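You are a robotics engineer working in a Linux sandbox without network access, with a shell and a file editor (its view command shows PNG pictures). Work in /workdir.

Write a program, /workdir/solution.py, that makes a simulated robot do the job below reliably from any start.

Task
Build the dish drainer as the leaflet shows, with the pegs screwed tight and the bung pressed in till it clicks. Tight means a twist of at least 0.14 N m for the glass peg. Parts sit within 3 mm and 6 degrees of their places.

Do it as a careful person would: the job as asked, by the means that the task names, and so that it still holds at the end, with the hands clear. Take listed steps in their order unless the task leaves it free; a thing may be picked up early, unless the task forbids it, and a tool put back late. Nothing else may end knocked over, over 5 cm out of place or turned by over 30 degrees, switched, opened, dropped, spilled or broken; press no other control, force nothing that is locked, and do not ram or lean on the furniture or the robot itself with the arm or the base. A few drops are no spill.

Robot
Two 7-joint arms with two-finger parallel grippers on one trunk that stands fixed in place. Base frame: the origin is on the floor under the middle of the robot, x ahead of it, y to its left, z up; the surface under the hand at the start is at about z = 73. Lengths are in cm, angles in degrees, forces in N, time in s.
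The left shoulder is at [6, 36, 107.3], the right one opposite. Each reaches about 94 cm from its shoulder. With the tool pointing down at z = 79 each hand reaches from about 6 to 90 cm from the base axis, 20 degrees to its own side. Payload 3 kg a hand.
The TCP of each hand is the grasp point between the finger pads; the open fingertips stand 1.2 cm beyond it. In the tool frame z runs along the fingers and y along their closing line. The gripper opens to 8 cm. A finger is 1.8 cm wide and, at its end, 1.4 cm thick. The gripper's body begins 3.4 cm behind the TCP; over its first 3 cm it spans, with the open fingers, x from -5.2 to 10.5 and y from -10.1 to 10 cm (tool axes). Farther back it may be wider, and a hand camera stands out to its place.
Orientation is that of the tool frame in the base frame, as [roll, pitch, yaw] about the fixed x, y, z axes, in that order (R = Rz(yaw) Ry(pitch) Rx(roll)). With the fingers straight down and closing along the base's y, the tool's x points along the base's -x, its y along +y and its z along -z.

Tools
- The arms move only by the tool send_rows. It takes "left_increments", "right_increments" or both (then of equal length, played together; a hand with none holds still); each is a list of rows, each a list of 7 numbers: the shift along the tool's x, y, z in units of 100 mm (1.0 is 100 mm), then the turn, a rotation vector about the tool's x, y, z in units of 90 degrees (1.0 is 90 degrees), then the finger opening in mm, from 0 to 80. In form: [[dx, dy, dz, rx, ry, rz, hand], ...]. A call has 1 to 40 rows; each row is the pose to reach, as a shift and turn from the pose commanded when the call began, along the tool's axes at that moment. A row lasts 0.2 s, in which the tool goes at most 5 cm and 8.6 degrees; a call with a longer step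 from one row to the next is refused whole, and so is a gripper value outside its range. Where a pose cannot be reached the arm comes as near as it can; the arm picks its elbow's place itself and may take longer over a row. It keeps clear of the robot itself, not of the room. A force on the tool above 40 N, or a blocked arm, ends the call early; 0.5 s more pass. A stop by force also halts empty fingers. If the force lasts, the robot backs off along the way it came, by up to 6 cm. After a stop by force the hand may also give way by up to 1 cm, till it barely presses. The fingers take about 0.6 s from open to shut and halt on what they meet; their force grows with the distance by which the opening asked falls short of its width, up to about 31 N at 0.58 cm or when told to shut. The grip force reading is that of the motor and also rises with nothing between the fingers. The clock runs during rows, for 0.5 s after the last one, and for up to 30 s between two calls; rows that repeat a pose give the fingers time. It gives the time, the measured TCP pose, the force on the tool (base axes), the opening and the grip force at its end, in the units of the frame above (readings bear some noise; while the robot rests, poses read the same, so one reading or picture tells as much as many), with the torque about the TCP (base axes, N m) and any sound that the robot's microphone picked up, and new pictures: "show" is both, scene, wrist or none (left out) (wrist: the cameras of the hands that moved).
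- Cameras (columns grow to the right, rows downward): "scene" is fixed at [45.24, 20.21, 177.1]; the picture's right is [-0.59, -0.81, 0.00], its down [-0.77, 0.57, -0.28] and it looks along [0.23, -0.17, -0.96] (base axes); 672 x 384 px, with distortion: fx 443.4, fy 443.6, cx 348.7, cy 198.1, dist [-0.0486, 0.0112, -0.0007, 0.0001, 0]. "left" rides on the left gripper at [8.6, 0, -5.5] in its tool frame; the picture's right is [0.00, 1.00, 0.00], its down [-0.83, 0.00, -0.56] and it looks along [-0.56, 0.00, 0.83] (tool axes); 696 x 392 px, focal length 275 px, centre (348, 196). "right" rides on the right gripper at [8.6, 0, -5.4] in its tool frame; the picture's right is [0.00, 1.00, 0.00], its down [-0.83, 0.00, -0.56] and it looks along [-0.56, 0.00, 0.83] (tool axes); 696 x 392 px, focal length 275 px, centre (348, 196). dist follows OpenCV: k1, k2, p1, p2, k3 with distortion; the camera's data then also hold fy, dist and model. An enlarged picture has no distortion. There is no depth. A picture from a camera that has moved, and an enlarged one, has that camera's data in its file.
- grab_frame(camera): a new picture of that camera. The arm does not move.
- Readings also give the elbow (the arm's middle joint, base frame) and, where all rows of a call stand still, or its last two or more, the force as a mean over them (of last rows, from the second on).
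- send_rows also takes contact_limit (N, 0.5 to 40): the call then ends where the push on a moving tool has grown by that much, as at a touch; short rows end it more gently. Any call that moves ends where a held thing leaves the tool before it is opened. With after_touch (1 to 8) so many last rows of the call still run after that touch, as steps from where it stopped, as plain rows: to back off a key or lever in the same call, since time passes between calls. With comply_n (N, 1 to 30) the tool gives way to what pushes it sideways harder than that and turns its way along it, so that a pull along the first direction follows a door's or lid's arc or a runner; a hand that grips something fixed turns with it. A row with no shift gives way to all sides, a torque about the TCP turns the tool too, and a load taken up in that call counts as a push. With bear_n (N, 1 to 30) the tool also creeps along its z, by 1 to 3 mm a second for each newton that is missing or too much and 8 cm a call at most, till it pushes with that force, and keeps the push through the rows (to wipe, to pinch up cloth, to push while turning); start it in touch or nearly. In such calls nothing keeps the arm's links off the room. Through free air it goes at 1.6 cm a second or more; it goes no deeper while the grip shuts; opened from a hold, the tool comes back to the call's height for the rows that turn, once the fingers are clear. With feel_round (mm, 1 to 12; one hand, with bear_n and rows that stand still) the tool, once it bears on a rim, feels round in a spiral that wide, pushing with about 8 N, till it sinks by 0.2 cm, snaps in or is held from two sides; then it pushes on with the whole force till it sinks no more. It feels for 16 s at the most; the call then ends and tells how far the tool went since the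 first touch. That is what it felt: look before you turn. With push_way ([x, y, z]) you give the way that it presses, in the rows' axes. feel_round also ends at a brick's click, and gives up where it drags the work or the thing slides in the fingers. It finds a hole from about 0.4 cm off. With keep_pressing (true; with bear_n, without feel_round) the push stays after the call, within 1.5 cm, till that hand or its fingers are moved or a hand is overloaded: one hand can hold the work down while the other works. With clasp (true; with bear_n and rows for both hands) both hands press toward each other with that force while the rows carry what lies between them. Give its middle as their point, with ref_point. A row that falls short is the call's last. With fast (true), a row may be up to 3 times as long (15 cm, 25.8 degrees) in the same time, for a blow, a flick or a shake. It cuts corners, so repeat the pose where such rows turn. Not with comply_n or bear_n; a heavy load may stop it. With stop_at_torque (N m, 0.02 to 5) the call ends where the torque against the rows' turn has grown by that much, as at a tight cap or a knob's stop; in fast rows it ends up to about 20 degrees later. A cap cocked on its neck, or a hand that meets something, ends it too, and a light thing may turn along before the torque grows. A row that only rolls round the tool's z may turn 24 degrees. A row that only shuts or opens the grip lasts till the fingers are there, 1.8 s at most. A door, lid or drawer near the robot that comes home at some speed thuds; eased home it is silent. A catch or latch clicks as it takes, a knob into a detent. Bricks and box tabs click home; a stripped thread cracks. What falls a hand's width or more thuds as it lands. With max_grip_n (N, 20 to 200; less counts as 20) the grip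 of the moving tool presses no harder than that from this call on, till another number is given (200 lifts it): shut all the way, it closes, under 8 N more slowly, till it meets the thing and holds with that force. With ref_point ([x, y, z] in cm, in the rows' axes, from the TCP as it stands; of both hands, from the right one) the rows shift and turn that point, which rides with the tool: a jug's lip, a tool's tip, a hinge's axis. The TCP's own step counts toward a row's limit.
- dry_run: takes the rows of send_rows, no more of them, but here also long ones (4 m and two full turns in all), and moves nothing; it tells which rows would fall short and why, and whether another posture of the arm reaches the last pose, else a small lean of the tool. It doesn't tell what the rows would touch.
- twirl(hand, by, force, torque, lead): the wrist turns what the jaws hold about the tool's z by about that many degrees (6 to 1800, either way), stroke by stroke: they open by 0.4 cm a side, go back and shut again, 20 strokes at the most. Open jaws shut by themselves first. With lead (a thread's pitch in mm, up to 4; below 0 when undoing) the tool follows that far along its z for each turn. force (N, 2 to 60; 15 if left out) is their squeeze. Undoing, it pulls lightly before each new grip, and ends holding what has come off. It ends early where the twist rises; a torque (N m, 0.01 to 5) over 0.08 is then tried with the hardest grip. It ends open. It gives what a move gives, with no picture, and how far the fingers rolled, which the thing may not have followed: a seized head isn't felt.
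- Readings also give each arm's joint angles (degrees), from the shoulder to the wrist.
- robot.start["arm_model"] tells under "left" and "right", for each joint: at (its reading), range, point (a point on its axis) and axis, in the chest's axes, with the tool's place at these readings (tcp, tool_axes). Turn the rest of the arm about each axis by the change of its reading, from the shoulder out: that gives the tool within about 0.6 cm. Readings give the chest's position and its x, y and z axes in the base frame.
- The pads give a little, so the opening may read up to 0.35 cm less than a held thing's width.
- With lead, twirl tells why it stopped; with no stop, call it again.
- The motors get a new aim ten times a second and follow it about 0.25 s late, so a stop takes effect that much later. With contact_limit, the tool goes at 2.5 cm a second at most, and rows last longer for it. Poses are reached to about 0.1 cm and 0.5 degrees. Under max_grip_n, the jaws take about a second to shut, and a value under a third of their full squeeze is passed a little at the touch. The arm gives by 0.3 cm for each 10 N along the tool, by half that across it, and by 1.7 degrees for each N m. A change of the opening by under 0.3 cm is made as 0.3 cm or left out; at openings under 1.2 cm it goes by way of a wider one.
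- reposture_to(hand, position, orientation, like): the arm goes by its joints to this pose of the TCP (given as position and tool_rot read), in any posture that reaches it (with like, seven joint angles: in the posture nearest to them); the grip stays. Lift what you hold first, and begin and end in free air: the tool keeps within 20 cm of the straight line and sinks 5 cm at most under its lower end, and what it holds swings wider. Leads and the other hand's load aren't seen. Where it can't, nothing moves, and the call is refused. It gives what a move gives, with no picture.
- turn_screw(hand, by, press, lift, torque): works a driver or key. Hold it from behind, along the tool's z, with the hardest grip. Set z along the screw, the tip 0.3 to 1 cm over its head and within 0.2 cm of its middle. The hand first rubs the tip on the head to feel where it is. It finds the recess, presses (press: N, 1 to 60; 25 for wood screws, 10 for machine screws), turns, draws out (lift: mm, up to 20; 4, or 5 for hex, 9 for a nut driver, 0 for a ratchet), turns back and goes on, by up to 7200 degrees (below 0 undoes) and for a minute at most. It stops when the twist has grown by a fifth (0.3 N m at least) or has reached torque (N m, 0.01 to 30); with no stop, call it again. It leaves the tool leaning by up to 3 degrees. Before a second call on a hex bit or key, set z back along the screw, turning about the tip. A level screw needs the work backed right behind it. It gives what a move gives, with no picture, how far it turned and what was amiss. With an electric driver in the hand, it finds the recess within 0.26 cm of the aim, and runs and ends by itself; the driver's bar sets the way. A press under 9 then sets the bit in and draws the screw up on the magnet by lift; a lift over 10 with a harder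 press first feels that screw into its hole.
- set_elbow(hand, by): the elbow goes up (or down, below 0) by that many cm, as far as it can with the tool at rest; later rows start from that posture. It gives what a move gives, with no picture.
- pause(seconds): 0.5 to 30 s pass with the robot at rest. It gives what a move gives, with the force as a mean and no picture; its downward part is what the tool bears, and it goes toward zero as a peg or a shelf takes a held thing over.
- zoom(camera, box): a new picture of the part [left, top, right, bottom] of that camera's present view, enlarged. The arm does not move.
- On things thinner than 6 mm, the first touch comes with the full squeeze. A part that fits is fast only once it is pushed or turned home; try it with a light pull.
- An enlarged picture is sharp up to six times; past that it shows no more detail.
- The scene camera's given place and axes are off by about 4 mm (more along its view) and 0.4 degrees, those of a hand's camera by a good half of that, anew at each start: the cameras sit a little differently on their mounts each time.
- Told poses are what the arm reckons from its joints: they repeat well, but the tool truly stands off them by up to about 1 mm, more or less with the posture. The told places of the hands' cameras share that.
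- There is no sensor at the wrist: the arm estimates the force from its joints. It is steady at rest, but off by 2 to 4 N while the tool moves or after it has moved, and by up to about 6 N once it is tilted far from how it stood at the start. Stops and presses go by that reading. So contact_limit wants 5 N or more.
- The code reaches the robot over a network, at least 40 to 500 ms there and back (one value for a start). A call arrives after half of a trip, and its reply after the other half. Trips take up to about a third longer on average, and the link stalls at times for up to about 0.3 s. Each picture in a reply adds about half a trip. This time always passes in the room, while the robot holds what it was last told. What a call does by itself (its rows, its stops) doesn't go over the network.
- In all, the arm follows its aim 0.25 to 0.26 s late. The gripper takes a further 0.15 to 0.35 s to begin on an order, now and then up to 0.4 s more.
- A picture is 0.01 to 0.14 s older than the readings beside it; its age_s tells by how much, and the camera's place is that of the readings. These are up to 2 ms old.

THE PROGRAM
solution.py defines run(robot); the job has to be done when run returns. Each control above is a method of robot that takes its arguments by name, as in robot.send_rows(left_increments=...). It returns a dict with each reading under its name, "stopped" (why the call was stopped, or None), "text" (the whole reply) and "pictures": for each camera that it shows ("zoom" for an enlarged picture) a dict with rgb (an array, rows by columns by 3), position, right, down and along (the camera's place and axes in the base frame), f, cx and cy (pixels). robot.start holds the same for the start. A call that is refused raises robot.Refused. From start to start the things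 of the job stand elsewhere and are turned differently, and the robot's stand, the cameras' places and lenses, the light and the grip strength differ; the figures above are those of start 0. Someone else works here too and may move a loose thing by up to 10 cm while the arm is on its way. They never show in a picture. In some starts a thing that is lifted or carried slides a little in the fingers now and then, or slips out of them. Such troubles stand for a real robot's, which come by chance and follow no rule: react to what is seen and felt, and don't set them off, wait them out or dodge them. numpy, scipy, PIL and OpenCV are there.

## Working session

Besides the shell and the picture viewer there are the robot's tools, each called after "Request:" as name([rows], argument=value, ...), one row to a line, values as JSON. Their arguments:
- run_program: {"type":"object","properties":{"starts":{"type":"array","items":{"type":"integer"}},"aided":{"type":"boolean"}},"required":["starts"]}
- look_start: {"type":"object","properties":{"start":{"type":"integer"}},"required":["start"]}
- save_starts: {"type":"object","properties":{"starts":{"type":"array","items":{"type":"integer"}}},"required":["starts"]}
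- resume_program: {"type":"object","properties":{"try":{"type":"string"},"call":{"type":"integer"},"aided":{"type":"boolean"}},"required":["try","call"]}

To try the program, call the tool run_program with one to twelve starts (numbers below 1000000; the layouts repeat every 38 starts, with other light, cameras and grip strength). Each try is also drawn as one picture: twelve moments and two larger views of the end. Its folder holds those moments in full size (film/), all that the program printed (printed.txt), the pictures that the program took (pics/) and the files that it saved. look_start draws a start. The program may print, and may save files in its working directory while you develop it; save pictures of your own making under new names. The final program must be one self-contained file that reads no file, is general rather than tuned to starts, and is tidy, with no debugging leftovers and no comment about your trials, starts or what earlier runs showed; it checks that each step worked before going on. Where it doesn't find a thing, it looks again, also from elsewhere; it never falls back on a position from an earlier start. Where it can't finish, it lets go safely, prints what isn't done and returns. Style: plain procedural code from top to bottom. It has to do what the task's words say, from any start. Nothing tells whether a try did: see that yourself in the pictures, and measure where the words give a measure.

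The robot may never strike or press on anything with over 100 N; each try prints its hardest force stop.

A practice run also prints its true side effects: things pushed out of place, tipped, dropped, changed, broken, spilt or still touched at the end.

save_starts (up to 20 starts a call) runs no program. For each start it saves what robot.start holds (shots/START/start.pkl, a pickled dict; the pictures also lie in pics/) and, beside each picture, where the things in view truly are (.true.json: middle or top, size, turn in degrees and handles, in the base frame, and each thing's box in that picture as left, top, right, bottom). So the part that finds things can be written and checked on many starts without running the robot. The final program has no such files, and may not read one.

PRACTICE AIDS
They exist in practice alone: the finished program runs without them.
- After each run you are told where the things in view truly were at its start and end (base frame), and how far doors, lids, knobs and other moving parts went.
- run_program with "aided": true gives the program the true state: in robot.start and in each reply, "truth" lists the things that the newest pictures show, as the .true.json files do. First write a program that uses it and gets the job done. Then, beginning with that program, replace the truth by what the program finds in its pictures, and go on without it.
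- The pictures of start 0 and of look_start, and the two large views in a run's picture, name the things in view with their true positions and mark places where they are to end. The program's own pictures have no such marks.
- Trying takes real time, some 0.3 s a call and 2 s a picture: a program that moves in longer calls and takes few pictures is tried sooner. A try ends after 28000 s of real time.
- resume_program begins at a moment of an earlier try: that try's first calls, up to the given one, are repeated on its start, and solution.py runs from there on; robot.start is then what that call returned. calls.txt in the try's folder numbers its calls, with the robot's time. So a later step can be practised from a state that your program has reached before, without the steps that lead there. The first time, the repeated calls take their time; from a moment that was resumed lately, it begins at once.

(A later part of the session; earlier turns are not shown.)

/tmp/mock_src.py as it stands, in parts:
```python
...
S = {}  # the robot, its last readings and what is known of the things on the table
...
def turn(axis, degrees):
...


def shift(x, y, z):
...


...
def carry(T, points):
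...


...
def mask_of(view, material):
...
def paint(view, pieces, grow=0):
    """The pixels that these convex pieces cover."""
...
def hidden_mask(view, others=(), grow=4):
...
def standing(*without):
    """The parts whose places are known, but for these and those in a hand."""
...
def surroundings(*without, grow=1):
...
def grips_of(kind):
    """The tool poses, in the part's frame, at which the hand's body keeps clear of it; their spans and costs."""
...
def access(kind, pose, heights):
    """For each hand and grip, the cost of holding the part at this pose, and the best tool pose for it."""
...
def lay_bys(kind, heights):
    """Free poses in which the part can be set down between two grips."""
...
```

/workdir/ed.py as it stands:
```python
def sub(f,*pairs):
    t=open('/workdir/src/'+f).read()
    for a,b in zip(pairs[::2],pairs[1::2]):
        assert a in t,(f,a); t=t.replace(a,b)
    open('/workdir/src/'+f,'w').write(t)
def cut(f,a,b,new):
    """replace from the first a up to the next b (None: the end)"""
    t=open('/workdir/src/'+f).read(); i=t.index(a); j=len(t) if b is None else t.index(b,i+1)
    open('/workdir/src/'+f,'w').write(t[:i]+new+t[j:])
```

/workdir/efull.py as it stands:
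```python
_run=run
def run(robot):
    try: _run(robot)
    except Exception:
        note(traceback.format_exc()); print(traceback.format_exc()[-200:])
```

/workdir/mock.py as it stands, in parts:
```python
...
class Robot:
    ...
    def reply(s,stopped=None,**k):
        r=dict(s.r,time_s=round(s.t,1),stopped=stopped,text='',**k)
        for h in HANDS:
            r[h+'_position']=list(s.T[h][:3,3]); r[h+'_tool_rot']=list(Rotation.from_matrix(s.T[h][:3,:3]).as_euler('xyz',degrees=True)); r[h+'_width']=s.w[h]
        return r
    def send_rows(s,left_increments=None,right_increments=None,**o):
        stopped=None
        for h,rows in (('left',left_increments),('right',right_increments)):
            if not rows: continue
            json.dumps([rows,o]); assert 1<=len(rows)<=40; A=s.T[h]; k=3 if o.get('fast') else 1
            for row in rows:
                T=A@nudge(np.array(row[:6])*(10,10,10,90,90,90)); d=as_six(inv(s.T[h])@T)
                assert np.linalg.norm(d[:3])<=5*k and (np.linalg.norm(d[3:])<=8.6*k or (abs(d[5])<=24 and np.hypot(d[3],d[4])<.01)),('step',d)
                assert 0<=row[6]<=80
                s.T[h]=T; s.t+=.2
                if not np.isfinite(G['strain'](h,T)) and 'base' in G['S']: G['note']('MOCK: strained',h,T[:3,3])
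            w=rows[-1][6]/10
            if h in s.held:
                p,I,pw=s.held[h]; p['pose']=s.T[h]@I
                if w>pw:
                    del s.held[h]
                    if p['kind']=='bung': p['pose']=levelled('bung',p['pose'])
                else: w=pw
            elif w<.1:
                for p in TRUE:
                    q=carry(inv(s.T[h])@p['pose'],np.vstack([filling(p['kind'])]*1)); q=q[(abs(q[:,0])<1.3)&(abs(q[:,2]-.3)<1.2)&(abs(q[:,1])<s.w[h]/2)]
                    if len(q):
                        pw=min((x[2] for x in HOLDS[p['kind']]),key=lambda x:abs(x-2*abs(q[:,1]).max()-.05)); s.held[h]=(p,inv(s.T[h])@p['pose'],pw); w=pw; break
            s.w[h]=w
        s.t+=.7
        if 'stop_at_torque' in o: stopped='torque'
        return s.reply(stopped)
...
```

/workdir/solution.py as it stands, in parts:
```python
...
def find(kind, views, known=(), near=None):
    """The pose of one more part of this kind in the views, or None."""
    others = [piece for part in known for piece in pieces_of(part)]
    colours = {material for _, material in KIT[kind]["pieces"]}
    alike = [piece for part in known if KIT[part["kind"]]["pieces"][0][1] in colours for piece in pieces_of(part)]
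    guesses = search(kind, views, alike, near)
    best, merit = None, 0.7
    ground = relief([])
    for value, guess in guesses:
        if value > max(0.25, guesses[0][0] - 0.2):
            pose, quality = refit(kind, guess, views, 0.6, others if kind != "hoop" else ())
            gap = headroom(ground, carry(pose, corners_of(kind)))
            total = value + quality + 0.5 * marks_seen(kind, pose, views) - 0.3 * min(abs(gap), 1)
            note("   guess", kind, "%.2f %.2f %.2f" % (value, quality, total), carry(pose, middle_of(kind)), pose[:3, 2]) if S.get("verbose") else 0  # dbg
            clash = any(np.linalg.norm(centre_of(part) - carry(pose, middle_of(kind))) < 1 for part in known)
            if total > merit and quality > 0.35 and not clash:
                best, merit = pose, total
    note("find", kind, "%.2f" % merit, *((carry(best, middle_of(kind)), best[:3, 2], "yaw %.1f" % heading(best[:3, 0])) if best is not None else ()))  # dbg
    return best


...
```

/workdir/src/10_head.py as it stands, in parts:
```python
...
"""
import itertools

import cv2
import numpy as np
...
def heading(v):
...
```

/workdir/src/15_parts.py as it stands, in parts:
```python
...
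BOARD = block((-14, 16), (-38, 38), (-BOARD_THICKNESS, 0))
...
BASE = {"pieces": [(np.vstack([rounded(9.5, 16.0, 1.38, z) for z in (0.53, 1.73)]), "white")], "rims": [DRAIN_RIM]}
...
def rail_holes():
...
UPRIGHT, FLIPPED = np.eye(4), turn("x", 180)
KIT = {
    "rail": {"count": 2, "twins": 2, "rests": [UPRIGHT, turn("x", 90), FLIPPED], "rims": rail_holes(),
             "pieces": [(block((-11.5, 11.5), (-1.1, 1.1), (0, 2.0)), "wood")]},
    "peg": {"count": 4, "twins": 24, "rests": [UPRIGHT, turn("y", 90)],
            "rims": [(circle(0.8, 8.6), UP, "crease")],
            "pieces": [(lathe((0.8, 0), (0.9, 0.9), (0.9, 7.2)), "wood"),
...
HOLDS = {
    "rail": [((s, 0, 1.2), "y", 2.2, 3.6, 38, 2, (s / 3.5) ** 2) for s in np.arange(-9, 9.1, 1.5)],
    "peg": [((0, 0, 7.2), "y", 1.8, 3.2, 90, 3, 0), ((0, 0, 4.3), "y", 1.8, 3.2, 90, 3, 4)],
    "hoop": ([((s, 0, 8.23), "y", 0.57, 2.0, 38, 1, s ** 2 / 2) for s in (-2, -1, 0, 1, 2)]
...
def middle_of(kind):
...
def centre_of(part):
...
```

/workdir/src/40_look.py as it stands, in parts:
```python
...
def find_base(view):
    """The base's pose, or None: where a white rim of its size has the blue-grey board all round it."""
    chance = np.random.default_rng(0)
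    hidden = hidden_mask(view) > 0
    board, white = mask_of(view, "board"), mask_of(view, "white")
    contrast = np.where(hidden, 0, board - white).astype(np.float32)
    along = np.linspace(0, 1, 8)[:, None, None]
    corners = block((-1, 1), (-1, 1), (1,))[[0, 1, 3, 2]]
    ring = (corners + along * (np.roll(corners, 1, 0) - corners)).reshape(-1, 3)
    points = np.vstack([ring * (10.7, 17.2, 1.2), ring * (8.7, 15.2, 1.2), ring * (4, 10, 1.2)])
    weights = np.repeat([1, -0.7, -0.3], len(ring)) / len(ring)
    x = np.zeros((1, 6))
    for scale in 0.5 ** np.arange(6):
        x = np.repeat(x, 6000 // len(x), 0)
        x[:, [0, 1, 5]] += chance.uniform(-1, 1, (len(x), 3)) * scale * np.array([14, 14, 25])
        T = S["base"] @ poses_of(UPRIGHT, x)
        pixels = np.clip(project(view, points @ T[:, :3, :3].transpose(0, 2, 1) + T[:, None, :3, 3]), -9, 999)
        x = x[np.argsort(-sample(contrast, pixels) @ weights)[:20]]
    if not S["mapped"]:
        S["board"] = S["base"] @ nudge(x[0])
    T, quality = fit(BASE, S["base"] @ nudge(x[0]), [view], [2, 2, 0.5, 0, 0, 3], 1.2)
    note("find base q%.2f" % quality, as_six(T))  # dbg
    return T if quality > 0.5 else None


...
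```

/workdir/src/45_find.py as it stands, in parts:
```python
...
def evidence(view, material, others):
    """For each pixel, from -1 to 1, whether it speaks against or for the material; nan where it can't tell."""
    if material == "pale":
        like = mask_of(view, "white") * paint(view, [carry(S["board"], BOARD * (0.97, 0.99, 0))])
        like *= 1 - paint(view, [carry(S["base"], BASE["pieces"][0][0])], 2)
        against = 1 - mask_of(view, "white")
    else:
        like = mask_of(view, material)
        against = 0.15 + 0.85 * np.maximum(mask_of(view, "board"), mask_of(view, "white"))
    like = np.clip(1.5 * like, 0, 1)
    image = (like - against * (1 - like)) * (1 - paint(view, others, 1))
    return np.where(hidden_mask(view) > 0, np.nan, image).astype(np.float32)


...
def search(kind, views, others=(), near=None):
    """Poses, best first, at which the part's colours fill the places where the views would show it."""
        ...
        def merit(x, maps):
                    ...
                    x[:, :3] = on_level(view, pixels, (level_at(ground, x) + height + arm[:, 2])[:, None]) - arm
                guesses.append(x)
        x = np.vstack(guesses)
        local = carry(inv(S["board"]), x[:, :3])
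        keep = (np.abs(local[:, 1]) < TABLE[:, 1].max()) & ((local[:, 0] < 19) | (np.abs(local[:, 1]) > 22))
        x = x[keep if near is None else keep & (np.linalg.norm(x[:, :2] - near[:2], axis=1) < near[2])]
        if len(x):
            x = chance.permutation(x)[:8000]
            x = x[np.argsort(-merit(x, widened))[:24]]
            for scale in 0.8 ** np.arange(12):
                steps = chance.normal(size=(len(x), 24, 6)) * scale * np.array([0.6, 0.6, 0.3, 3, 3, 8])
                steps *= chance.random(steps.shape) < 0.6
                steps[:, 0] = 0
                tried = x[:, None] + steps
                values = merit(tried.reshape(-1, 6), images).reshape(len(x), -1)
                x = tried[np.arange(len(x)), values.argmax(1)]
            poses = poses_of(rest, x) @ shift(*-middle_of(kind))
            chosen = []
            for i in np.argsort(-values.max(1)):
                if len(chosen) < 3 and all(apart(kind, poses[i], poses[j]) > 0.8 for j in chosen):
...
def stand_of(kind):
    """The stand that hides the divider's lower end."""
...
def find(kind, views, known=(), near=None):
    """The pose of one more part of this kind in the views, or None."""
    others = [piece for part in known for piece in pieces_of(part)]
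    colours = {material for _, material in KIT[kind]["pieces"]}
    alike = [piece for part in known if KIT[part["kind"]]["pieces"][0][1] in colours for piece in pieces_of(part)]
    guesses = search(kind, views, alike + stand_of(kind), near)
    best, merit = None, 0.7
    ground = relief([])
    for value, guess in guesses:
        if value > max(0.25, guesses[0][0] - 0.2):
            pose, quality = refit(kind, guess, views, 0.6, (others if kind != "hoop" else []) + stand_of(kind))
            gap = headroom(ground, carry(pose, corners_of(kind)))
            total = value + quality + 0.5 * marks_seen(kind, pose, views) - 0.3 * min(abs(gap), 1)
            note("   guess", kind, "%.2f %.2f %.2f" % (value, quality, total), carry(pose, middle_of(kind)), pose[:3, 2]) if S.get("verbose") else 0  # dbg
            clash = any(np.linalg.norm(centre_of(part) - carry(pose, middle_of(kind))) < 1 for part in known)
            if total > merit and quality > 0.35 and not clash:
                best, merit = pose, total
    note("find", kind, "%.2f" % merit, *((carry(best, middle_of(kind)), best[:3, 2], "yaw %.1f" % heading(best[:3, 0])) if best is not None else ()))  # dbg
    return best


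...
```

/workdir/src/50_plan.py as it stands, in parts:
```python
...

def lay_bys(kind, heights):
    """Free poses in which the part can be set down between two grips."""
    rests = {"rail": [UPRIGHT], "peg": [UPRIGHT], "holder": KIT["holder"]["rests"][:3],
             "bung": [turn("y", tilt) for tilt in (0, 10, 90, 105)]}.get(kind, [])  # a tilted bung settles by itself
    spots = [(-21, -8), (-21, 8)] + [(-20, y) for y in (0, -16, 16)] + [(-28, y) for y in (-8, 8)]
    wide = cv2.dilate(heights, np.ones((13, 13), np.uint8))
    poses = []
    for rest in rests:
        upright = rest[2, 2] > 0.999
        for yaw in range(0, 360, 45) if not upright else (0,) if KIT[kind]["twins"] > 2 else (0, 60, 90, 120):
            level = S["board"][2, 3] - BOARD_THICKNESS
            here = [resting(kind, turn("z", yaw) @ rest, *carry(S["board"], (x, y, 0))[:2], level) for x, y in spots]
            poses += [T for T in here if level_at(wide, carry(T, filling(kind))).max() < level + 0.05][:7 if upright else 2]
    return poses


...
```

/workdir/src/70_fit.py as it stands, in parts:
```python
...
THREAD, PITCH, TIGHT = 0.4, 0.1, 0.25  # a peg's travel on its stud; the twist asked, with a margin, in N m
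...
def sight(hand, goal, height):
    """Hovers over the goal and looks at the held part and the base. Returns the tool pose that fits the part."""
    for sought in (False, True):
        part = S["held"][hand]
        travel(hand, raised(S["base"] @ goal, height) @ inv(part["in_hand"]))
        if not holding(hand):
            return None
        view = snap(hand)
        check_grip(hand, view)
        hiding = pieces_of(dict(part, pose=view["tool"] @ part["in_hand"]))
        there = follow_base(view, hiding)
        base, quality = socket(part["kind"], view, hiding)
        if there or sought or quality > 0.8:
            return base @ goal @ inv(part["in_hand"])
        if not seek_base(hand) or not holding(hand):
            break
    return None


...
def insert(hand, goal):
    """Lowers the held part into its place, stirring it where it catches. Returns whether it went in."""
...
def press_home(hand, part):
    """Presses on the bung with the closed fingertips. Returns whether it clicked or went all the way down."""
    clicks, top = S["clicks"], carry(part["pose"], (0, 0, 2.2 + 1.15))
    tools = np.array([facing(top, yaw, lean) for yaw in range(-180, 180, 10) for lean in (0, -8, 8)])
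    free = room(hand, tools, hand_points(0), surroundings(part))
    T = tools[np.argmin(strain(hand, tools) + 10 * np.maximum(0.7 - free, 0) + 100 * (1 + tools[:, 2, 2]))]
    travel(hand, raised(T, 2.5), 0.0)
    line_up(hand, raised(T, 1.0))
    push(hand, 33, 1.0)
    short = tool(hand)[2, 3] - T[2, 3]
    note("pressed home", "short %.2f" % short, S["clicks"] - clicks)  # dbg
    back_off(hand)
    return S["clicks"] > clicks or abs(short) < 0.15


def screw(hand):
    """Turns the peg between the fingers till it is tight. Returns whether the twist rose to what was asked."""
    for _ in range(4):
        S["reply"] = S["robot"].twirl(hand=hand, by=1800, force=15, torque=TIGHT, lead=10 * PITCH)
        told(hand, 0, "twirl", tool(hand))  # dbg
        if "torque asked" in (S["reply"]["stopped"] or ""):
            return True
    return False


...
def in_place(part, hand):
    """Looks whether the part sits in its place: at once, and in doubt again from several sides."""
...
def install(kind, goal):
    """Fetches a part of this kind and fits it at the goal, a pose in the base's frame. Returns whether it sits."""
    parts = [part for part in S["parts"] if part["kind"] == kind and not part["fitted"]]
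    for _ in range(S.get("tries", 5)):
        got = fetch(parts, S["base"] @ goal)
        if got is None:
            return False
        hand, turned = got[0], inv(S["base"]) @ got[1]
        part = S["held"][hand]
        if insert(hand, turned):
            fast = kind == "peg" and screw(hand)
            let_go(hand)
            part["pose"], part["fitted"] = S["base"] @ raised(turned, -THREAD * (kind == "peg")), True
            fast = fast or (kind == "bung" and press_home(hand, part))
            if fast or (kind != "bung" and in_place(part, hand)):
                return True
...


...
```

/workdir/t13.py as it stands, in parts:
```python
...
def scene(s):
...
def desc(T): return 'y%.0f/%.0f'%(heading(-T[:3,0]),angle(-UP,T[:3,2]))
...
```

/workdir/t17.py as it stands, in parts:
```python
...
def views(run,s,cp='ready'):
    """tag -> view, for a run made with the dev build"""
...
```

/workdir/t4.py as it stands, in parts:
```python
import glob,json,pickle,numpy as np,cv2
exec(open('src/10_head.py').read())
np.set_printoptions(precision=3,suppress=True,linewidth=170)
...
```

```bash
cd /workdir; grep -h twirl runs/011_*/log.txt | sed -E 's/ q \[[^]]*\]//; s/ +/ /g' | cut -c1-420 | head -24; python3 t28.py
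```

```text
214.8 #89 r 0 [76.97 -7.84 85.22] y-95 t1 e [0. 0. 0.] [0. 0. 0.] F [ 1.5 -0.3 0.1] T [0.11 0.08 0. ] w 2.88 twirl fingers rolled: 1010.0 | strokes: 7
261.1 #90 r 0 [76.91 -7.83 85.08] y-23 t1 e [0. 0. 0.] [0. 0. 0.] F [ 1.2 0.8 -2.2] T [0.15 0.14 0.07] w 2.83 twirl fingers rolled: 457.0 | strokes: 5 | stopped: the twist at the wrist rose to the torque asked for
342.5 #106 r 0 [66. 12.83 85.05] y-66 t1 e [0. 0. 0.] [0. 0. 0.] F [1. 0.8 0.5] T [-0.06 0.25 0.18] w 2.9 twirl fingers rolled: 1010.0 | strokes: 7
389.4 #107 r 0 [65.97 12.88 84.89] y-4 t0 e [0. 0. 0.] [0. 0. 0.] F [ 0.4 -0.5 -0.5] T [ 0.1 -0.08 -0.03] w 2.94 twirl fingers rolled: 467.0 | strokes: 5 | stopped: the twist at the wrist rose to the torque asked for
1057.3 #443 l 0 [66.02 13.31 85.19] y-90 t0 e [0. 0. 0.] [0. 0. 0.] F [ 1.4 -1.7 0.6] T [ 0.22 -0.03 0.12] w 2.85 twirl 0.35 fingers rolled: 90.0 | strokes: 2
1072.6 #449 l 0 [65.97 13.17 85.16] y-90 t0 e [0. 0. 0.] [0. 0. 0.] F [ 1.5 -1.4 1.3] T [ 0.15 0.15 -0.03] w 2.85 twirl 0.5 fingers rolled: 90.0 | strokes: 2
1087.6 #455 l 0 [66.03 13.32 85.15] y-91 t0 e [0. 0. 0.] [0. 0. 0.] F [ 1.4 -1.8 0.3] T [ 0.25 -0.17 0.11] w 2.88 twirl 0.8 fingers rolled: 90.0 | strokes: 2
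521.6 #222 l 0 [66.92 22.25 85.27] y125 t1 e [0. 0. 0.] [0. 0. 0.] F [-0.4 -1. -0.1] T [0.13 0.03 0.19] w 2.85 twirl fingers rolled: 1120.0 | strokes: 7
568.8 #223 l 0 [66.66 22.19 85.23] y-92 t1 e [0. 0. 0.] [0. 0. 0.] F [-0.7 -0.5 0.2] T [ 0.2 -0.08 0. ] w 2.85 twirl fingers rolled: 390.0 | strokes: 5 | stopped: the twist at the wrist rose to the torque asked for
1635.5 #642 l 0 [67.06 22.61 85.22] y-89 t0 e [0. 0. 0.] [0. 0. 0.] F [-1.7 0.4 -0.1] T [-0.17 -0.11 -0.05] w 2.86 twirl 0.35 fingers rolled: 90.0 | strokes: 2
1652.9 #648 l 0 [67.28 22.88 85.11] y-90 t0 e [0. 0. 0.] [0. 0. 0.] F [-1.3 -0.7 0. ] T [ 0.05 -0.05 0. ] w 2.88 twirl 0.5 fingers rolled: 90.0 | strokes: 2
1670.4 #654 l 0 [67.29 22.61 85.12] y-90 t0 e [0. 0. 0.] [0. 0. 0.] F [-0.9 0.5 -0.2] T [-0.04 0.16 -0.08] w 2.88 twirl 0.8 fingers rolled: 90.0 | strokes: 2
239.7 #105 r 0 [71.71 -2.81 85.06] y-92 t1 e [0. 0. 0.] [0. 0. 0.] F [-0.2 -0.1 -0.6] T [ 0.1 0.03 -0.03] w 2.9 twirl fingers rolled: 1020.0 | strokes: 7
286.0 #106 r 0 [71.66 -2.94 84.98] y-6 t1 e [0. 0. 0.] [0. 0. 0.] F [-1.8 0.6 -0.1] T [ 0.04 -0.13 0.08] w 2.96 twirl fingers rolled: 453.0 | strokes: 5 | stopped: the twist at the wrist rose to the torque asked for
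367.2 #122 r 0 [61.04 17.9 85.06] y-67 t1 e [0. 0. 0.] [0. 0. 0.] F [-0.1 1.1 0.5] T [-0.04 0.07 0.18] w 2.9 twirl fingers rolled: 1010.0 | strokes: 7
414.1 #123 r 0 [60.96 17.79 84.91] y3 t0 e [0. 0. 0.] [0. 0. 0.] F [-0.2 0.7 -0.2] T [ 0.05 -0.02 0.11] w 2.93 twirl fingers rolled: 468.0 | strokes: 5 | stopped: the twist at the wrist rose to the torque asked for
1129.3 #476 l 0 [60.84 18.21 85.18] y-91 t0 e [0. 0. 0.] [0. 0. 0.] F [-0.5 -0.7 1.5] T [ 0.2 -0.38 -0.09] w 2.87 twirl 0.35 fingers rolled: 90.0 | strokes: 2
1144.2 #482 l 0 [60.83 17.75 85.07] y-91 t0 e [0. 0. 0.] [0. 0. 0.] F [-0.2 -1.3 1.4] T [0.21 0.06 0.06] w 2.87 twirl 0.5 fingers rolled: 90.0 | strokes: 2
1159.9 #488 l 0 [60.82 17.87 85.06] y-91 t0 e [0. 0. 0.] [0. 0. 0.] F [-0.5 -1.3 1. ] T [ 0.27 -0.4 -0.05] w 2.87 twirl 0.8 fingers rolled: 90.0 | strokes: 2
232.3 #103 r 0 [ 72.54 -13.19 85.31] y-106 t1 e [0. 0. 0.] [0. 0. 0.] F [ 1.3 1.5 -0.1] T [-0.01 0.07 0.05] w 2.88 twirl fingers rolled: 1020.0 | strokes: 7
278.2 #104 r 0 [ 72.57 -13.29 85.25] y-18 t1 e [0. 0. 0.] [0. 0. 0.] F [-0.3 0.7 -0.2] T [0.07 0. 0. ] w 2.84 twirl fingers rolled: 441.0 | strokes: 5 | stopped: it turns too hard, or the strokes slip, at about 0.21 N m
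360.0 #120 r 0 [61.76 7.26 85.36] y-86 t1 e [0. 0. 0.] [0. 0. 0.] F [ 0.3 0.1 -1.3] T [-0.08 -0.01 -0.04] w 2.88 twirl fingers rolled: 1030.0 | strokes: 7
405.6 #121 r 0 [61.83 6.99 85.32] y1 t1 e [0. 0. 0.] [0. 0. 0.] F [ 0.2 1.4 -0.6] T [ 0. 0.29 -0.1 ] w 2.93 twirl fingers rolled: 441.0 | strokes: 5 | stopped: the twist at the wrist rose to the torque asked for
1016.1 #415 l 0 [61.36 6.38 85.28] y-90 t0 e [0. 0. 0.] [0. 0. 0.] F [-1.6 2. 1.5] T [-0.35 -0.16 0.14] w 2.86 twirl 0.35 fingers rolled: 90.0 | strokes: 2
find divider 0.70
-0.01714602961812779 -0.021837344985766362 0.6709779251453488
0.0005065859816233958 0.015367834821062265 0.7727079169694767
-0.0012719061489639884 -0.011246212692119173 0.7831066042877907
   guess divider 0.27 0.86 1.13 [59.3  26.29 79.01] [ 0. -0.  1.]
find divider 1.13 [59.3  26.29 79.01] [ 0. -0.  1.] yaw 90.1
-0.006330340051936501 -0.009664153287663993 0.6362414660754504
-0.005626431455255607 -0.01076901181276971 0.6739205025337838
0.0026988863347711424 -0.018960328463892055 0.6917163745777027
```

```bash
cd /workdir; cat t17.py t20.py | head -70; cat > t29.py <<'E'
from t20 import *
for run,s in (('012',0),('011',13),('012',5),('012',12),('011',0),('011',5),('011',12)):
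    V=views(run,s); L=[l.split() for l in open(f'runs/{run}_start{s}/log.txt')]; pics=[]
    for l in L:
        if len(l)>2 and l[2]=='pic': pics.append(int(l[1][1:]))
        if 'CHECKPOINT' in l: break
    vs=[V(n) for n in pics[-3:]]; T=S['board']@shift(-7.3,22.8,0)@turn('z',90); S['verbose']=1
    for p in S['parts']:
        if p['kind']=='divider': p['pose']=None
    g=search('divider',vs,stand_of('divider'),None)
    print(run,s,carry(T,middle_of('divider')),[('%.2f'%v,carry(P,middle_of('divider')).round(1)) for v,P in g[:3]])
    find('divider',vs,standing())
E
python3 t29.py
```

```text
from t10 import *
def views(run,s,cp='ready'):
    """tag -> view, for a run made with the dev build"""
    r=R(); r.start=pickle.load(open(f'shots/{s}/start.pkl','rb')); wake(r)
    S.update(pickle.load(open(f'runs/{run}_start{s}/cp_{cp}.pkl','rb'))); S['logfile']='-'; S.setdefault('board',S['base'])
    f=sorted(glob.glob(f'runs/{run}_start{s}/pics/*zoom.png')); L=[l.split() for l in open(f'runs/{run}_start{s}/log.txt') if ' pic ' in l]
    D={int(l[4][1:]):(l[3],x,float(l[-1])) for l,x in zip(L,f)}
    return lambda n: make_view(D[n][0],geo.load(D[n][1]),D[n][2])
if __name__=='__main__':
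    ims=[]
    for run,s,n in (('009',0,87),('010',7,355)):
        v=views(run,s)(n); im=np.clip(v['rgb']*1.2,0,255).astype(np.uint8)[170:392,270:430,::-1]; k=4
        im=cv2.resize(im,None,fx=k,fy=k,interpolation=cv2.INTER_CUBIC)
        T=v['tool']@inv(facing((0,0,7.5)))
        for r,z in ((.9,0),(.9,7.22),(.93,8.28),(.79,8.6)):
            for p in project(v,carry(T,circle(r,z,40))): cv2.circle(im,tuple(np.round((p-(270,170)+.5)*k-.5).astype(int)),1,(255,0,255),-1)
        ims.append(im)
    cv2.imwrite('v/a.png',np.hstack(ims))
from t17 import *
def crop(v,pts,size=460,pad=12):
    p=project(v,pts); c=(p.min(0)+p.max(0))/2; h=np.ptp(p,axis=0).max()/2+pad
    k=size/(2*h); M=np.float32([[k,0,size/2-k*c[0]],[0,k,size/2-k*c[1]]])
    im=np.clip(v['rgb']*200/S['white'][v['hand']][1],0,255).astype(np.uint8)[:,:,::-1]
    im=cv2.warpAffine(np.ascontiguousarray(im),M,(size,size),flags=cv2.INTER_CUBIC)
    return im,(lambda P:(project(v,P)-c)*k+size/2)
def dots(im,P,col=(255,0,255)):
    for p in P: cv2.circle(im,tuple(np.round(p).astype(int)),1,col,-1)
def grid(ims,n,out='/tmp/m.png'):
    ims=list(ims)
    while len(ims)%n: ims.append(0*ims[0])
    cv2.imwrite(out,np.vstack([np.hstack(ims[i:i+n]) for i in range(0,len(ims),n)]))
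if __name__=='__main__':
    ims=[]
    for s,ns,c in ((13,(180,182,184,199,201,203),None),):
        V=views('011',s)
        print([l.split()[1] for l in open(f'runs/011_start{s}/log.txt') if ' pic ' in l and 170<int(l.split()[1][1:])<245])
        for n in ns:
            v=V(n); c=np.array([81.6,-38.3,74.1]) if n<190 else np.array([45.28,-3.87,74.1])
            im,f=crop(v,c+block((-1.2,1.2),(-1.2,1.2),(-1.1,1.1))); ims.append(im)
    grid(ims,3)
012 0 [64.17 21.42 79.17] [('0.22', array([ 86.9, -20.3,  79.2])), ('0.21', array([ 87.1, -21.4,  79.2])), ('0.20', array([ 87.1, -18.7,  79.1]))]
find divider 0.70
011 13 [59.17 26.31 79.01] [('0.27', array([59.2, 26.3, 79. ])), ('0.16', array([ 55.3, -27.9,  79. ])), ('0.15', array([ 50.1, -28.9,  73. ]))]
   guess divider 0.27 0.86 1.13 [59.3  26.29 79.01] [ 0. -0.  1.]
find divider 1.13 [59.3  26.29 79.01] [ 0. -0.  1.] yaw 90.1
012 5 [59.23 16.25 79.27] [('0.22', array([ 82.8, -36.8,  77.9])), ('0.19', array([ 82.2, -32.6,  79.3])), ('0.18', array([ 82.5, -35.5,  78.3]))]
find divider 0.70
012 12 [69.23 31.33 79.17] [('0.21', array([ 65.5, -15.1,  79.2])), ('0.20', array([ 76.1, -21.4,  79.3])), ('0.20', array([ 76.1, -21.8,  79.3]))]
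find divider 0.70
011 0 [64.16 21.41 79.17] [('0.29', array([ 87.1, -20.6,  79.2])), ('0.28', array([ 86.7, -20.5,  79.2])), ('0.24', array([ 87.1, -22. ,  79. ]))]
   guess divider 0.29 0.69 0.98 [ 87.46 -20.91  79.17] [-0. -0.  1.]
   guess divider 0.28 0.62 0.90 [ 87.42 -21.48  79.17] [0. 0. 1.]
find divider 0.98 [ 87.46 -20.91  79.17] [-0. -0.  1.] yaw -93.9
011 5 [59.22 16.26 79.26] [('0.44', array([ 82.1, -30.1,  79.3])), ('0.42', array([ 82.1, -31. ,  79.3])), ('0.41', array([ 82. , -33.3,  79.3]))]
   guess divider 0.44 0.29 0.73 [ 82.34 -30.23  79.26] [0. 0. 1.]
   guess divider 0.42 0.50 0.91 [ 82.33 -30.99  79.43] [0.02 0.07 1.  ]
   guess divider 0.41 0.20 0.61 [ 82.33 -33.51  79.26] [0. 0. 1.]
find divider 0.91 [ 82.33 -30.99  79.43] [0.02 0.07 1.  ] yaw -95.8
011 12 [69.22 31.33 79.17] [('0.19', array([ 63. , -22.9,  74.2])), ('0.19', array([ 73.7, -18.7,  79.3])), ('0.19', array([ 73.9, -19. ,  79.2]))]
find divider 0.70
```

View /tmp/m.png

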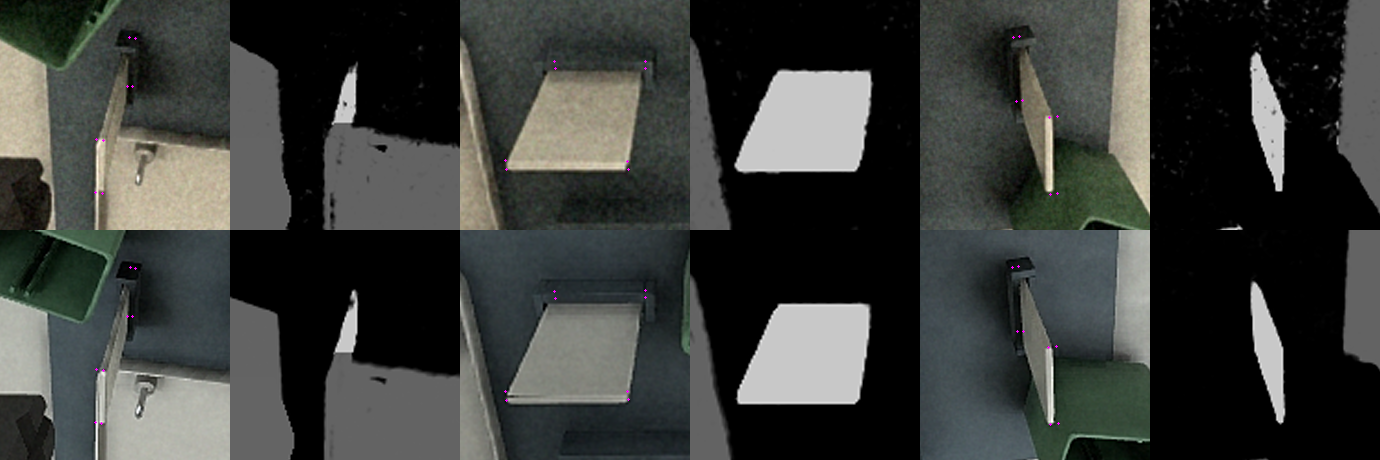

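```bash
cd /workdir; python3 - <<'E'
from ed import *
sub('45_find.py',
'''    if material == "pale":
        like = mask_of(view, "white") * paint(view, [carry(S["board"], BOARD * (0.97, 0.99, 0))])
        like *= 1 - paint(view, [carry(S["base"], BASE["pieces"][0][0])], 2)
        against = 1 - mask_of(view, "white")
    else:
''','''    hidden = hidden_mask(view) > 0
    if material == "pale":  # it shows against the board, not against the table or the base
        like, against = mask_of(view, "white"), 1
        dim = paint(view, [carry(S["board"], BOARD * (0.97, 0.99, 0))]) > paint(view, [carry(S["base"], BASE["pieces"][0][0])], 2)
        hidden |= ((like > 0.3) & ~dim) | (paint(view, stand_of("divider")) > 0)
    else:
''',
'''    return np.where(hidden_mask(view) > 0, np.nan, image).astype(np.float32)''','''    return np.where(hidden, np.nan, image).astype(np.float32)''',
'''            x = x[np.argsort(-merit(x, widened))[:24]]
''','''            x = x[np.argsort(-merit(x, widened))[:24]]
            if kind == "divider" and rest is UPRIGHT:  # seen edge on it hardly shows, so its stand is tried too
                x[-1] = *carry(S["board"], stand_of(kind, S["board"])[0].mean(0)), 0, 0, heading(S["board"][:3, 1])
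''','''search(kind, views, alike + stand_of(kind), near)''','''search(kind, views, alike, near)''')
sub('45_find.py','''x[-1] = *carry(S["board"], stand_of(kind, S["board"])[0].mean(0)), 0, 0, heading(S["board"][:3, 1])''',
 '''x[-1] = *stand_of(kind)[0].mean(0)[:2], S["board"][2, 3] + height, 0, 0, heading(S["board"][:3, 1])''')
sub('10_head.py','import itertools\n','import itertools\nimport re\n')
sub('70_fit.py','''        if "torque asked" in (S["reply"]["stopped"] or ""):
            return True
''','''        why = S["reply"]["stopped"] or ""
        slip = re.search(r"at about ([\\d.]+) N m", why)
        if "torque asked" in why or (slip and float(slip[1]) > 0.7 * TIGHT):
            return True
''',
'''        part = S["held"][hand]
        if insert(hand, turned):''','''        part, clicks = S["held"][hand], S["clicks"]
        if insert(hand, turned):''',
'''            fast = fast or (kind == "bung" and press_home(hand, part))
''','''            fast = fast or (kind == "bung" and (S["clicks"] > clicks or press_home(hand, part)))
            in_place(part, hand) if fast else 0  # dbg
''','abs(short) < 0.15','abs(short) < 0.18')
t=open('mock.py').read()
t=t.replace("r=dict(s.r,time_s=round(s.t,1),stopped=stopped,text='',**k)","r=dict(s.r,time_s=round(s.t,1),stopped=stopped,text=s.__dict__.pop('text',''),**k)")
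t=t.replace("        if 'stop_at_torque' in o:","        if o.get('contact_limit')==22: s.text='heard: snap'\n        if 'stop_at_torque' in o:")
open('mock.py','w').write(t)
E
python3 t29.py; python3 mock.py 0 efull.py; grep -E "STEP|Trace|Error" /tmp/mock/log.txt | tail -5
```

```text
012 0 [64.17 21.42 79.17] [('0.55', array([64.3, 21.4, 78.9])), ('0.54', array([64.5, 21. , 79. ])), ('0.53', array([63.8, 21.4, 79. ]))]
   guess divider 0.56 0.80 1.36 [64.19 21.42 79.17] [-0. -0.  1.]
   guess divider 0.48 0.77 1.25 [64.19 21.42 79.17] [-0.  0.  1.]
find divider 1.36 [64.19 21.42 79.17] [-0. -0.  1.] yaw 89.9
011 13 [59.17 26.31 79.01] [('0.55', array([59.2, 26.3, 78.9])), ('0.54', array([58.9, 26.4, 78.7])), ('0.46', array([59.5, 25.5, 79.1]))]
   guess divider 0.56 0.86 1.42 [59.3  26.29 79.01] [0. 0. 1.]
   guess divider 0.53 0.86 1.39 [59.3  26.29 79.01] [0. 0. 1.]
   guess divider 0.48 0.86 1.33 [59.3  26.29 79.01] [-0.  0.  1.]
find divider 1.42 [59.3  26.29 79.01] [0. 0. 1.] yaw 90.1
012 5 [59.23 16.25 79.27] [('0.58', array([59.4, 16.3, 79.1])), ('0.47', array([59.2, 15.9, 79.8])), ('0.11', array([ 59.8, -40.1,  74.8]))]
   guess divider 0.58 0.88 1.36 [59.16 16.2  78.98] [0.05 0.01 1.  ]
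find divider 1.36 [59.16 16.2  78.98] [0.05 0.01 1.  ] yaw 89.2
012 12 [69.23 31.33 79.17] [('0.57', array([69.4, 31.4, 79. ])), ('0.50', array([68.9, 31.5, 79. ])), ('0.48', array([69.5, 30.5, 79.3]))]
   guess divider 0.57 0.97 1.50 [69.17 31.31 79.04] [ 0.03 -0.    1.  ]
   guess divider 0.55 0.79 1.34 [69.26 31.32 79.17] [0. 0. 1.]
   guess divider 0.48 0.94 1.37 [69.32 31.28 79.  ] [ 0. -0.  1.]
find divider 1.50 [69.17 31.31 79.04] [ 0.03 -0.    1.  ] yaw 90.6
011 0 [64.16 21.41 79.17] [('0.55', array([64.3, 21.4, 78.9])), ('0.53', array([63.9, 21.3, 79.1])), ('0.43', array([64.3, 20.6, 79.2]))]
   guess divider 0.56 0.83 1.40 [64.19 21.41 79.17] [-0. -0.  1.]
   guess divider 0.47 0.83 1.30 [64.19 21.42 79.17] [-0.  0.  1.]
   guess divider 0.44 0.54 0.98 [64.11 20.51 79.17] [0. 0. 1.]
find divider 1.40 [64.19 21.41 79.17] [-0. -0.  1.] yaw 89.9
011 5 [59.22 16.26 79.26] [('0.58', array([59.4, 16.3, 79.1])), ('0.29', array([ 81.9, -27.3,  79.4])), ('0.27', array([ 81.8, -30.1,  79.2]))]
   guess divider 0.58 0.79 1.38 [59.27 16.23 79.26] [0. 0. 1.]
   guess divider 0.47 0.71 1.18 [59.26 16.29 79.26] [0. 0. 1.]
find divider 1.38 [59.27 16.23 79.26] [0. 0. 1.] yaw 90.0
011 12 [69.22 31.33 79.17] [('0.56', array([69.3, 31.4, 78.9])), ('0.54', array([68.9, 31.4, 78.9])), ('0.45', array([69.5, 30.6, 79.2]))]
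   guess divider 0.57 0.89 1.45 [69.23 31.33 79.17] [0. 0. 1.]
   guess divider 0.53 0.89 1.42 [69.23 31.32 79.17] [ 0. -0.  1.]
   guess divider 0.48 0.80 1.28 [69.23 31.33 79.17] [0. 0. 1.]
find divider 1.45 [69.23 31.33 79.17] [0. 0. 1.] yaw 90.5
The dish drainer is built.
sim 598 s, calls 294, cpu 31 s strained rows: 0
468.3 #205 STEP 9 hoop
489.2 #220 STEP 10 hoop
520.4 #242 STEP 11 bung
566.7 #276 STEP 12 holder
591.0 #289 STEP 13 divider
```

```bash
cd /workdir; cat t13.py; python3 - <<'E'
from ed import *
sub('15_parts.py','''    "rail": [((s, 0, 1.2), "y", 2.2, 3.6, 38, 2, (s / 3.5) ** 2) for s in np.arange(-9, 9.1, 1.5)],
''','''    "rail": ([((s, 0, 1.2), "y", 2.2, 3.6, 38, 2, (s / 3.5) ** 2) for s in np.arange(-9, 9.1, 1.5)]
             + [((10, 0, 1.1), "y", 2.2, 3.6, 60, 2, 12), ((10, 0, 1.0), "z", 2.0, 3.4, 180, 2, 12)]),
''','''"rests": [UPRIGHT, turn("x", 90), FLIPPED], "rims": rail_holes(),''','''"rests": [UPRIGHT, turn("x", 90), FLIPPED, turn("y", 90)], "rims": rail_holes(),''')
sub('50_plan.py','''"rail": [UPRIGHT], "peg"''','''"rail": [UPRIGHT, turn("y", -90)], "peg"''')
E
python3 t13.py 8
```

```text
from t10 import *
def scene(s):
    r=R(); r.start=pickle.load(open(f'shots/{s}/start.pkl','rb')); wake(r); S['logfile']='-'
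    tr=truth(s); pg=[t['centre'] for t in tr if 'peg' in t['name']]; B=np.array([min(c[0] for c in pg)+10.5,pg[0][1]+33.5,74]); S['board']=S['base']=shift(*B)
    P=[('peg',shift(*B+(-10.5+5.8*k,-33.5,0))) for k in range(4)]+[('hoop',shift(*B+(8,21.6+3.2*k,.4))) for k in range(5)]+[('divider',shift(*B+(-7.3,22.8,0))@turn('z',90))]
    for t in tr:
        for k in ('rail','bung','holder'):
            if k in t['name']:
                tilt=t['tilt'] if t['tilt']>80 else 0
                rest=turn('z',t['yaw']+(90 if k=='holder' else 0))@turn('x' if k=='rail' else 'y',180 if tilt>150 else 90 if tilt else 0)
                P.append((k,shift(*t['centre'])@rest@shift(*-middle_of(k))))
    S['parts']=[{'kind':k,'pose':T} for k,T in P]
def goals():
    B=S['base']
    return [('rail',B@shift(x,3.5,1.6)@turn('z',90)) for x in (5.5,-5.5)]+[('peg',B@shift(x,y,3.6)) for x in (5.5,-5.5) for y in STUD_Y]+[('hoop',B@shift(0,3.5+y,2.1)) for y in HOOP_HOLES]+[('bung',B@shift(*DRAIN[:2],.8)),('holder',B@shift(*FRAME,.8)),('divider',B@shift(*FRAME,1.1)@turn('z',90))]
def desc(T): return 'y%.0f/%.0f'%(heading(-T[:3,0]),angle(-UP,T[:3,2]))
if __name__=='__main__':
  for s in map(int,sys.argv[1:]):
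    scene(s); t0=time.time(); out=[]
    for kind,goal in goals():
        ps=[p for p in S['parts'] if p['kind']==kind and not p.get('done')]
        if not ps: continue
        p=min(ps,key=lambda p:(p['pose'][1,3]*(-1 if kind=='rail' else 1)+p['pose'][0,3]*.01)); o=kind[:3]+':'
        for k in range(4):
            leg=route(p,goal,surroundings(p))
            if leg is None:
                o+='NONE'
                if kind=='rail':
                    leg=route(p,goal,surroundings(*[q for q in S['parts'] if q['kind']=='peg'],p)); o+='(ok w/o pegs)' if leg else ''
                break
            G=leg['grip']; o+='%s[%.1f %s>%s s%.1f] '%(leg['hand'][0],leg['cost'],desc(leg['take']),desc(leg['leave']),carry(G,(0,0,.3))[0])
            if leg['last']: break
            p['pose']=leg['leave']@inv(G)
        p['pose']=goal; p['done']=1; out.append(o)
    print(s,S['base'][:2,3],'%.0fs'%(time.time()-t0),'; '.join(out))
8 [66.5 -6.5] 38s rai:r[5.1 y-0/0>y90/0 s0.0] ; rai:NONE; peg:r[4.9 y-0/0>y15/0 s0.0] ; peg:r[6.4 y-0/0>y30/0 s0.0] ; peg:r[4.1 y-0/0>y15/0 s0.0] ; peg:r[4.1 y-0/0>y45/0 s0.0] ; hoo:l[5.5 y-0/0>y-0/0 s0.0] ; hoo:l[5.4 y-0/0>y-0/0 s0.0] ; hoo:l[4.3 y-0/0>y-0/0 s0.0] ; hoo:l[4.3 y-0/0>y-0/0 s0.0] ; hoo:l[4.2 y-0/0>y-0/0 s0.0] ; bun:r[25.2 y126/15>y-0/15 s-0.0] r[16.7 y90/53>y135/38 s-0.2] ; hol:r[5.7 y114/8>y-0/8 s0.0] ; div:r[5.0 y-0/0>y-0/0 s0.0] 
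```

```bash
cd /workdir; cat > t30.py <<'E'
from t13 import *
scene(8)
for p in S['parts']:
    if p['kind'] in('rail','bung'): print(p['kind'],centre_of(p),p['pose'][:3,0],p['pose'][:3,2])
p=[p for p in S['parts'] if p['kind']=='rail' and abs(p['pose'][2,2])<.5][0]
H=surroundings(p); g=grips_of('rail'); print(len(g[0]))
c,T=access('rail',p['pose'],H)
for h in range(2):
    for i in np.flatnonzero(np.isfinite(c[h]))[:40]: print(h,g[1][i],g[0][i][:3,3],g[0][i][:3,2],'%.1f'%c[h,i],desc(T[h,i]))
L=lay_bys('rail',H); print(len(L))
for P in L:
    c2,_=access('rail',P,H); print(P[:3,3],P[:3,0],np.isfinite(c2).sum(),np.min(c+c2))
E
python3 t30.py | cut -c1-150 | head -90
```

```text
rail [ 67.5 -27.7  75. ] [1. 0. 0.] [0. 0. 1.]
rail [ 57.6 -47.1  74.1] [ 1.   -0.05  0.  ] [-0.05 -1.    0.  ]
bung [ 84.1 -46.6  74.2] [-0. -0. -1.] [-0.81 -0.59  0.  ]
622
1 [2.  3.4] [ 9.84 -0.58  1.  ] [ 0.26  0.97 -0.  ] 1.0 y-3/15
1 [2.  3.4] [ 9.96 -0.3   1.  ] [ 0.13  0.99 -0.  ] 2.8 y-3/8
1 [2.  3.4] [ 9.92 -0.59  1.  ] [ 0.13  0.99 -0.  ] 1.9 y-3/8
1 [2.  3.4] [ 9.96 -0.3   1.  ] [ 0.13  0.99 -0.  ] 5.5 y177/8
1 [2.  3.4] [ 9.92 -0.59  1.  ] [ 0.13  0.99 -0.  ] 4.6 y177/8
1 [2.  3.4] [ 9.84 -0.58  1.  ] [ 0.26  0.97 -0.  ] 3.6 y177/15
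29
[ 38.5 -14.5  73. ] [1. 0. 0.] 633 inf
[38.5  1.5 73. ] [1. 0. 0.] 738 inf
[ 38.5 -14.5  73. ] [0.5  0.87 0.  ] 552 inf
[38.5  1.5 73. ] [0.5  0.87 0.  ] 728 inf
[ 45.5 -14.5  73. ] [0. 1. 0.] 653 inf
[45.5  1.5 73. ] [0. 1. 0.] 664 inf
[46.5 -6.5 73. ] [0. 1. 0.] 705 inf
[ 46.5 -22.5  73. ] [0. 1. 0.] 580 inf
[46.5  9.5 73. ] [0. 1. 0.] 631 inf
[ 38.5 -14.5  73. ] [0. 1. 0.] 507 inf
[38.5  1.5 73. ] [0. 1. 0.] 492 inf
[ 38.5 -14.5  73. ] [-0.5   0.87  0.  ] 574 inf
[38.5  1.5 73. ] [-0.5   0.87  0.  ] 755 inf
[ 46.5 -14.5  84.5] [0. 0. 1.] 114 inf
[46.5  1.5 84.5] [0. 0. 1.] 101 inf
[ 46.21 -13.79  84.5 ] [0. 0. 1.] 128 inf
[46.21  2.21 84.5 ] [0. 0. 1.] 138 inf
[ 45.5 -13.5  84.5] [0. 0. 1.] 122 inf
[45.5  2.5 84.5] [0. 0. 1.] 181 inf
[ 44.79 -13.79  84.5 ] [-0.  0.  1.] 186 inf
[44.79  2.21 84.5 ] [-0.  0.  1.] 286 inf
[ 44.5 -14.5  84.5] [-0.  0.  1.] 178 inf
[44.5  1.5 84.5] [-0.  0.  1.] 264 inf
[ 44.79 -15.21  84.5 ] [-0. -0.  1.] 280 inf
[44.79  0.79 84.5 ] [-0. -0.  1.] 240 inf
[ 45.5 -15.5  84.5] [-0. -0.  1.] 160 inf
[45.5  0.5 84.5] [-0. -0.  1.] 189 inf
[ 46.21 -15.21  84.5 ] [ 0. -0.  1.] 126 inf
[46.21  0.79 84.5 ] [ 0. -0.  1.] 134 inf
```

View /workdir/shots/8/pics/000_scene.png

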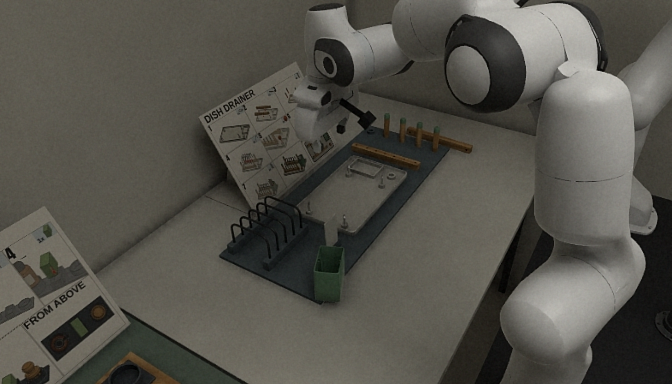

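```bash
cd /workdir; python3 - <<'E'
from ed import *
sub('15_parts.py','''             + [((10, 0, 1.1), "y", 2.2, 3.6, 60, 2, 12), ((10, 0, 1.0), "z", 2.0, 3.4, 180, 2, 12)]),
''','''             + [((s, 0, 1.0), closing, width, width + 1.4, 180, 1, 6 + s / 2)
                for s in (0, 5, 10) for closing, width in (("y", 2.2), ("z", 2.0))]),
''')
cut('50_plan.py','def lay_bys','    spots =','''def lay_bys(part, heights):
    """Free poses in which the part can be set down between two grips."""
    kind = part["kind"]
    rests = {"rail": KIT["rail"]["rests"][:1 if part["pose"][2, 2] > 0.7 else 4],  # to roll it, it is stood on end
             "peg": KIT["peg"]["rests"][:1 if part["pose"][2, 2] > 0.7 else 2], "holder": KIT["holder"]["rests"][:3],
             "bung": [turn("y", tilt) for tilt in (0, 10, 90, 105)]}.get(kind, [])  # a tilted bung settles by itself
''')
sub('50_plan.py','lay_bys(kind, heights)\n        options','lay_bys(part, heights)\n        options')
sub('15_parts.py','FLIPPED, turn("y", 90)], "rims": rail_holes()','FLIPPED, turn("y", -90)], "rims": rail_holes()')
E
sed -i 's/for k in range(4):\n            leg/XX/; s/        for k in range(4):$/        for k in range(5):/' t13.py; python3 t13.py 8
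```

```text
8 [66.5 -6.5] 35s rai:r[5.1 y-0/0>y90/0 s0.0] ; rai:NONE; peg:r[4.9 y-0/0>y15/0 s0.0] ; peg:r[6.4 y-0/0>y30/0 s0.0] ; peg:r[4.1 y-0/0>y15/0 s0.0] ; peg:r[4.1 y-0/0>y45/0 s0.0] ; hoo:l[5.5 y-0/0>y-0/0 s0.0] ; hoo:l[5.4 y-0/0>y-0/0 s0.0] ; hoo:l[4.3 y-0/0>y-0/0 s0.0] ; hoo:l[4.3 y-0/0>y-0/0 s0.0] ; hoo:l[4.2 y-0/0>y-0/0 s0.0] ; bun:r[25.2 y126/15>y-0/15 s-0.0] r[16.7 y90/53>y135/38 s-0.2] ; hol:r[5.7 y114/8>y-0/8 s0.0] ; div:r[5.0 y-0/0>y-0/0 s0.0] 
```

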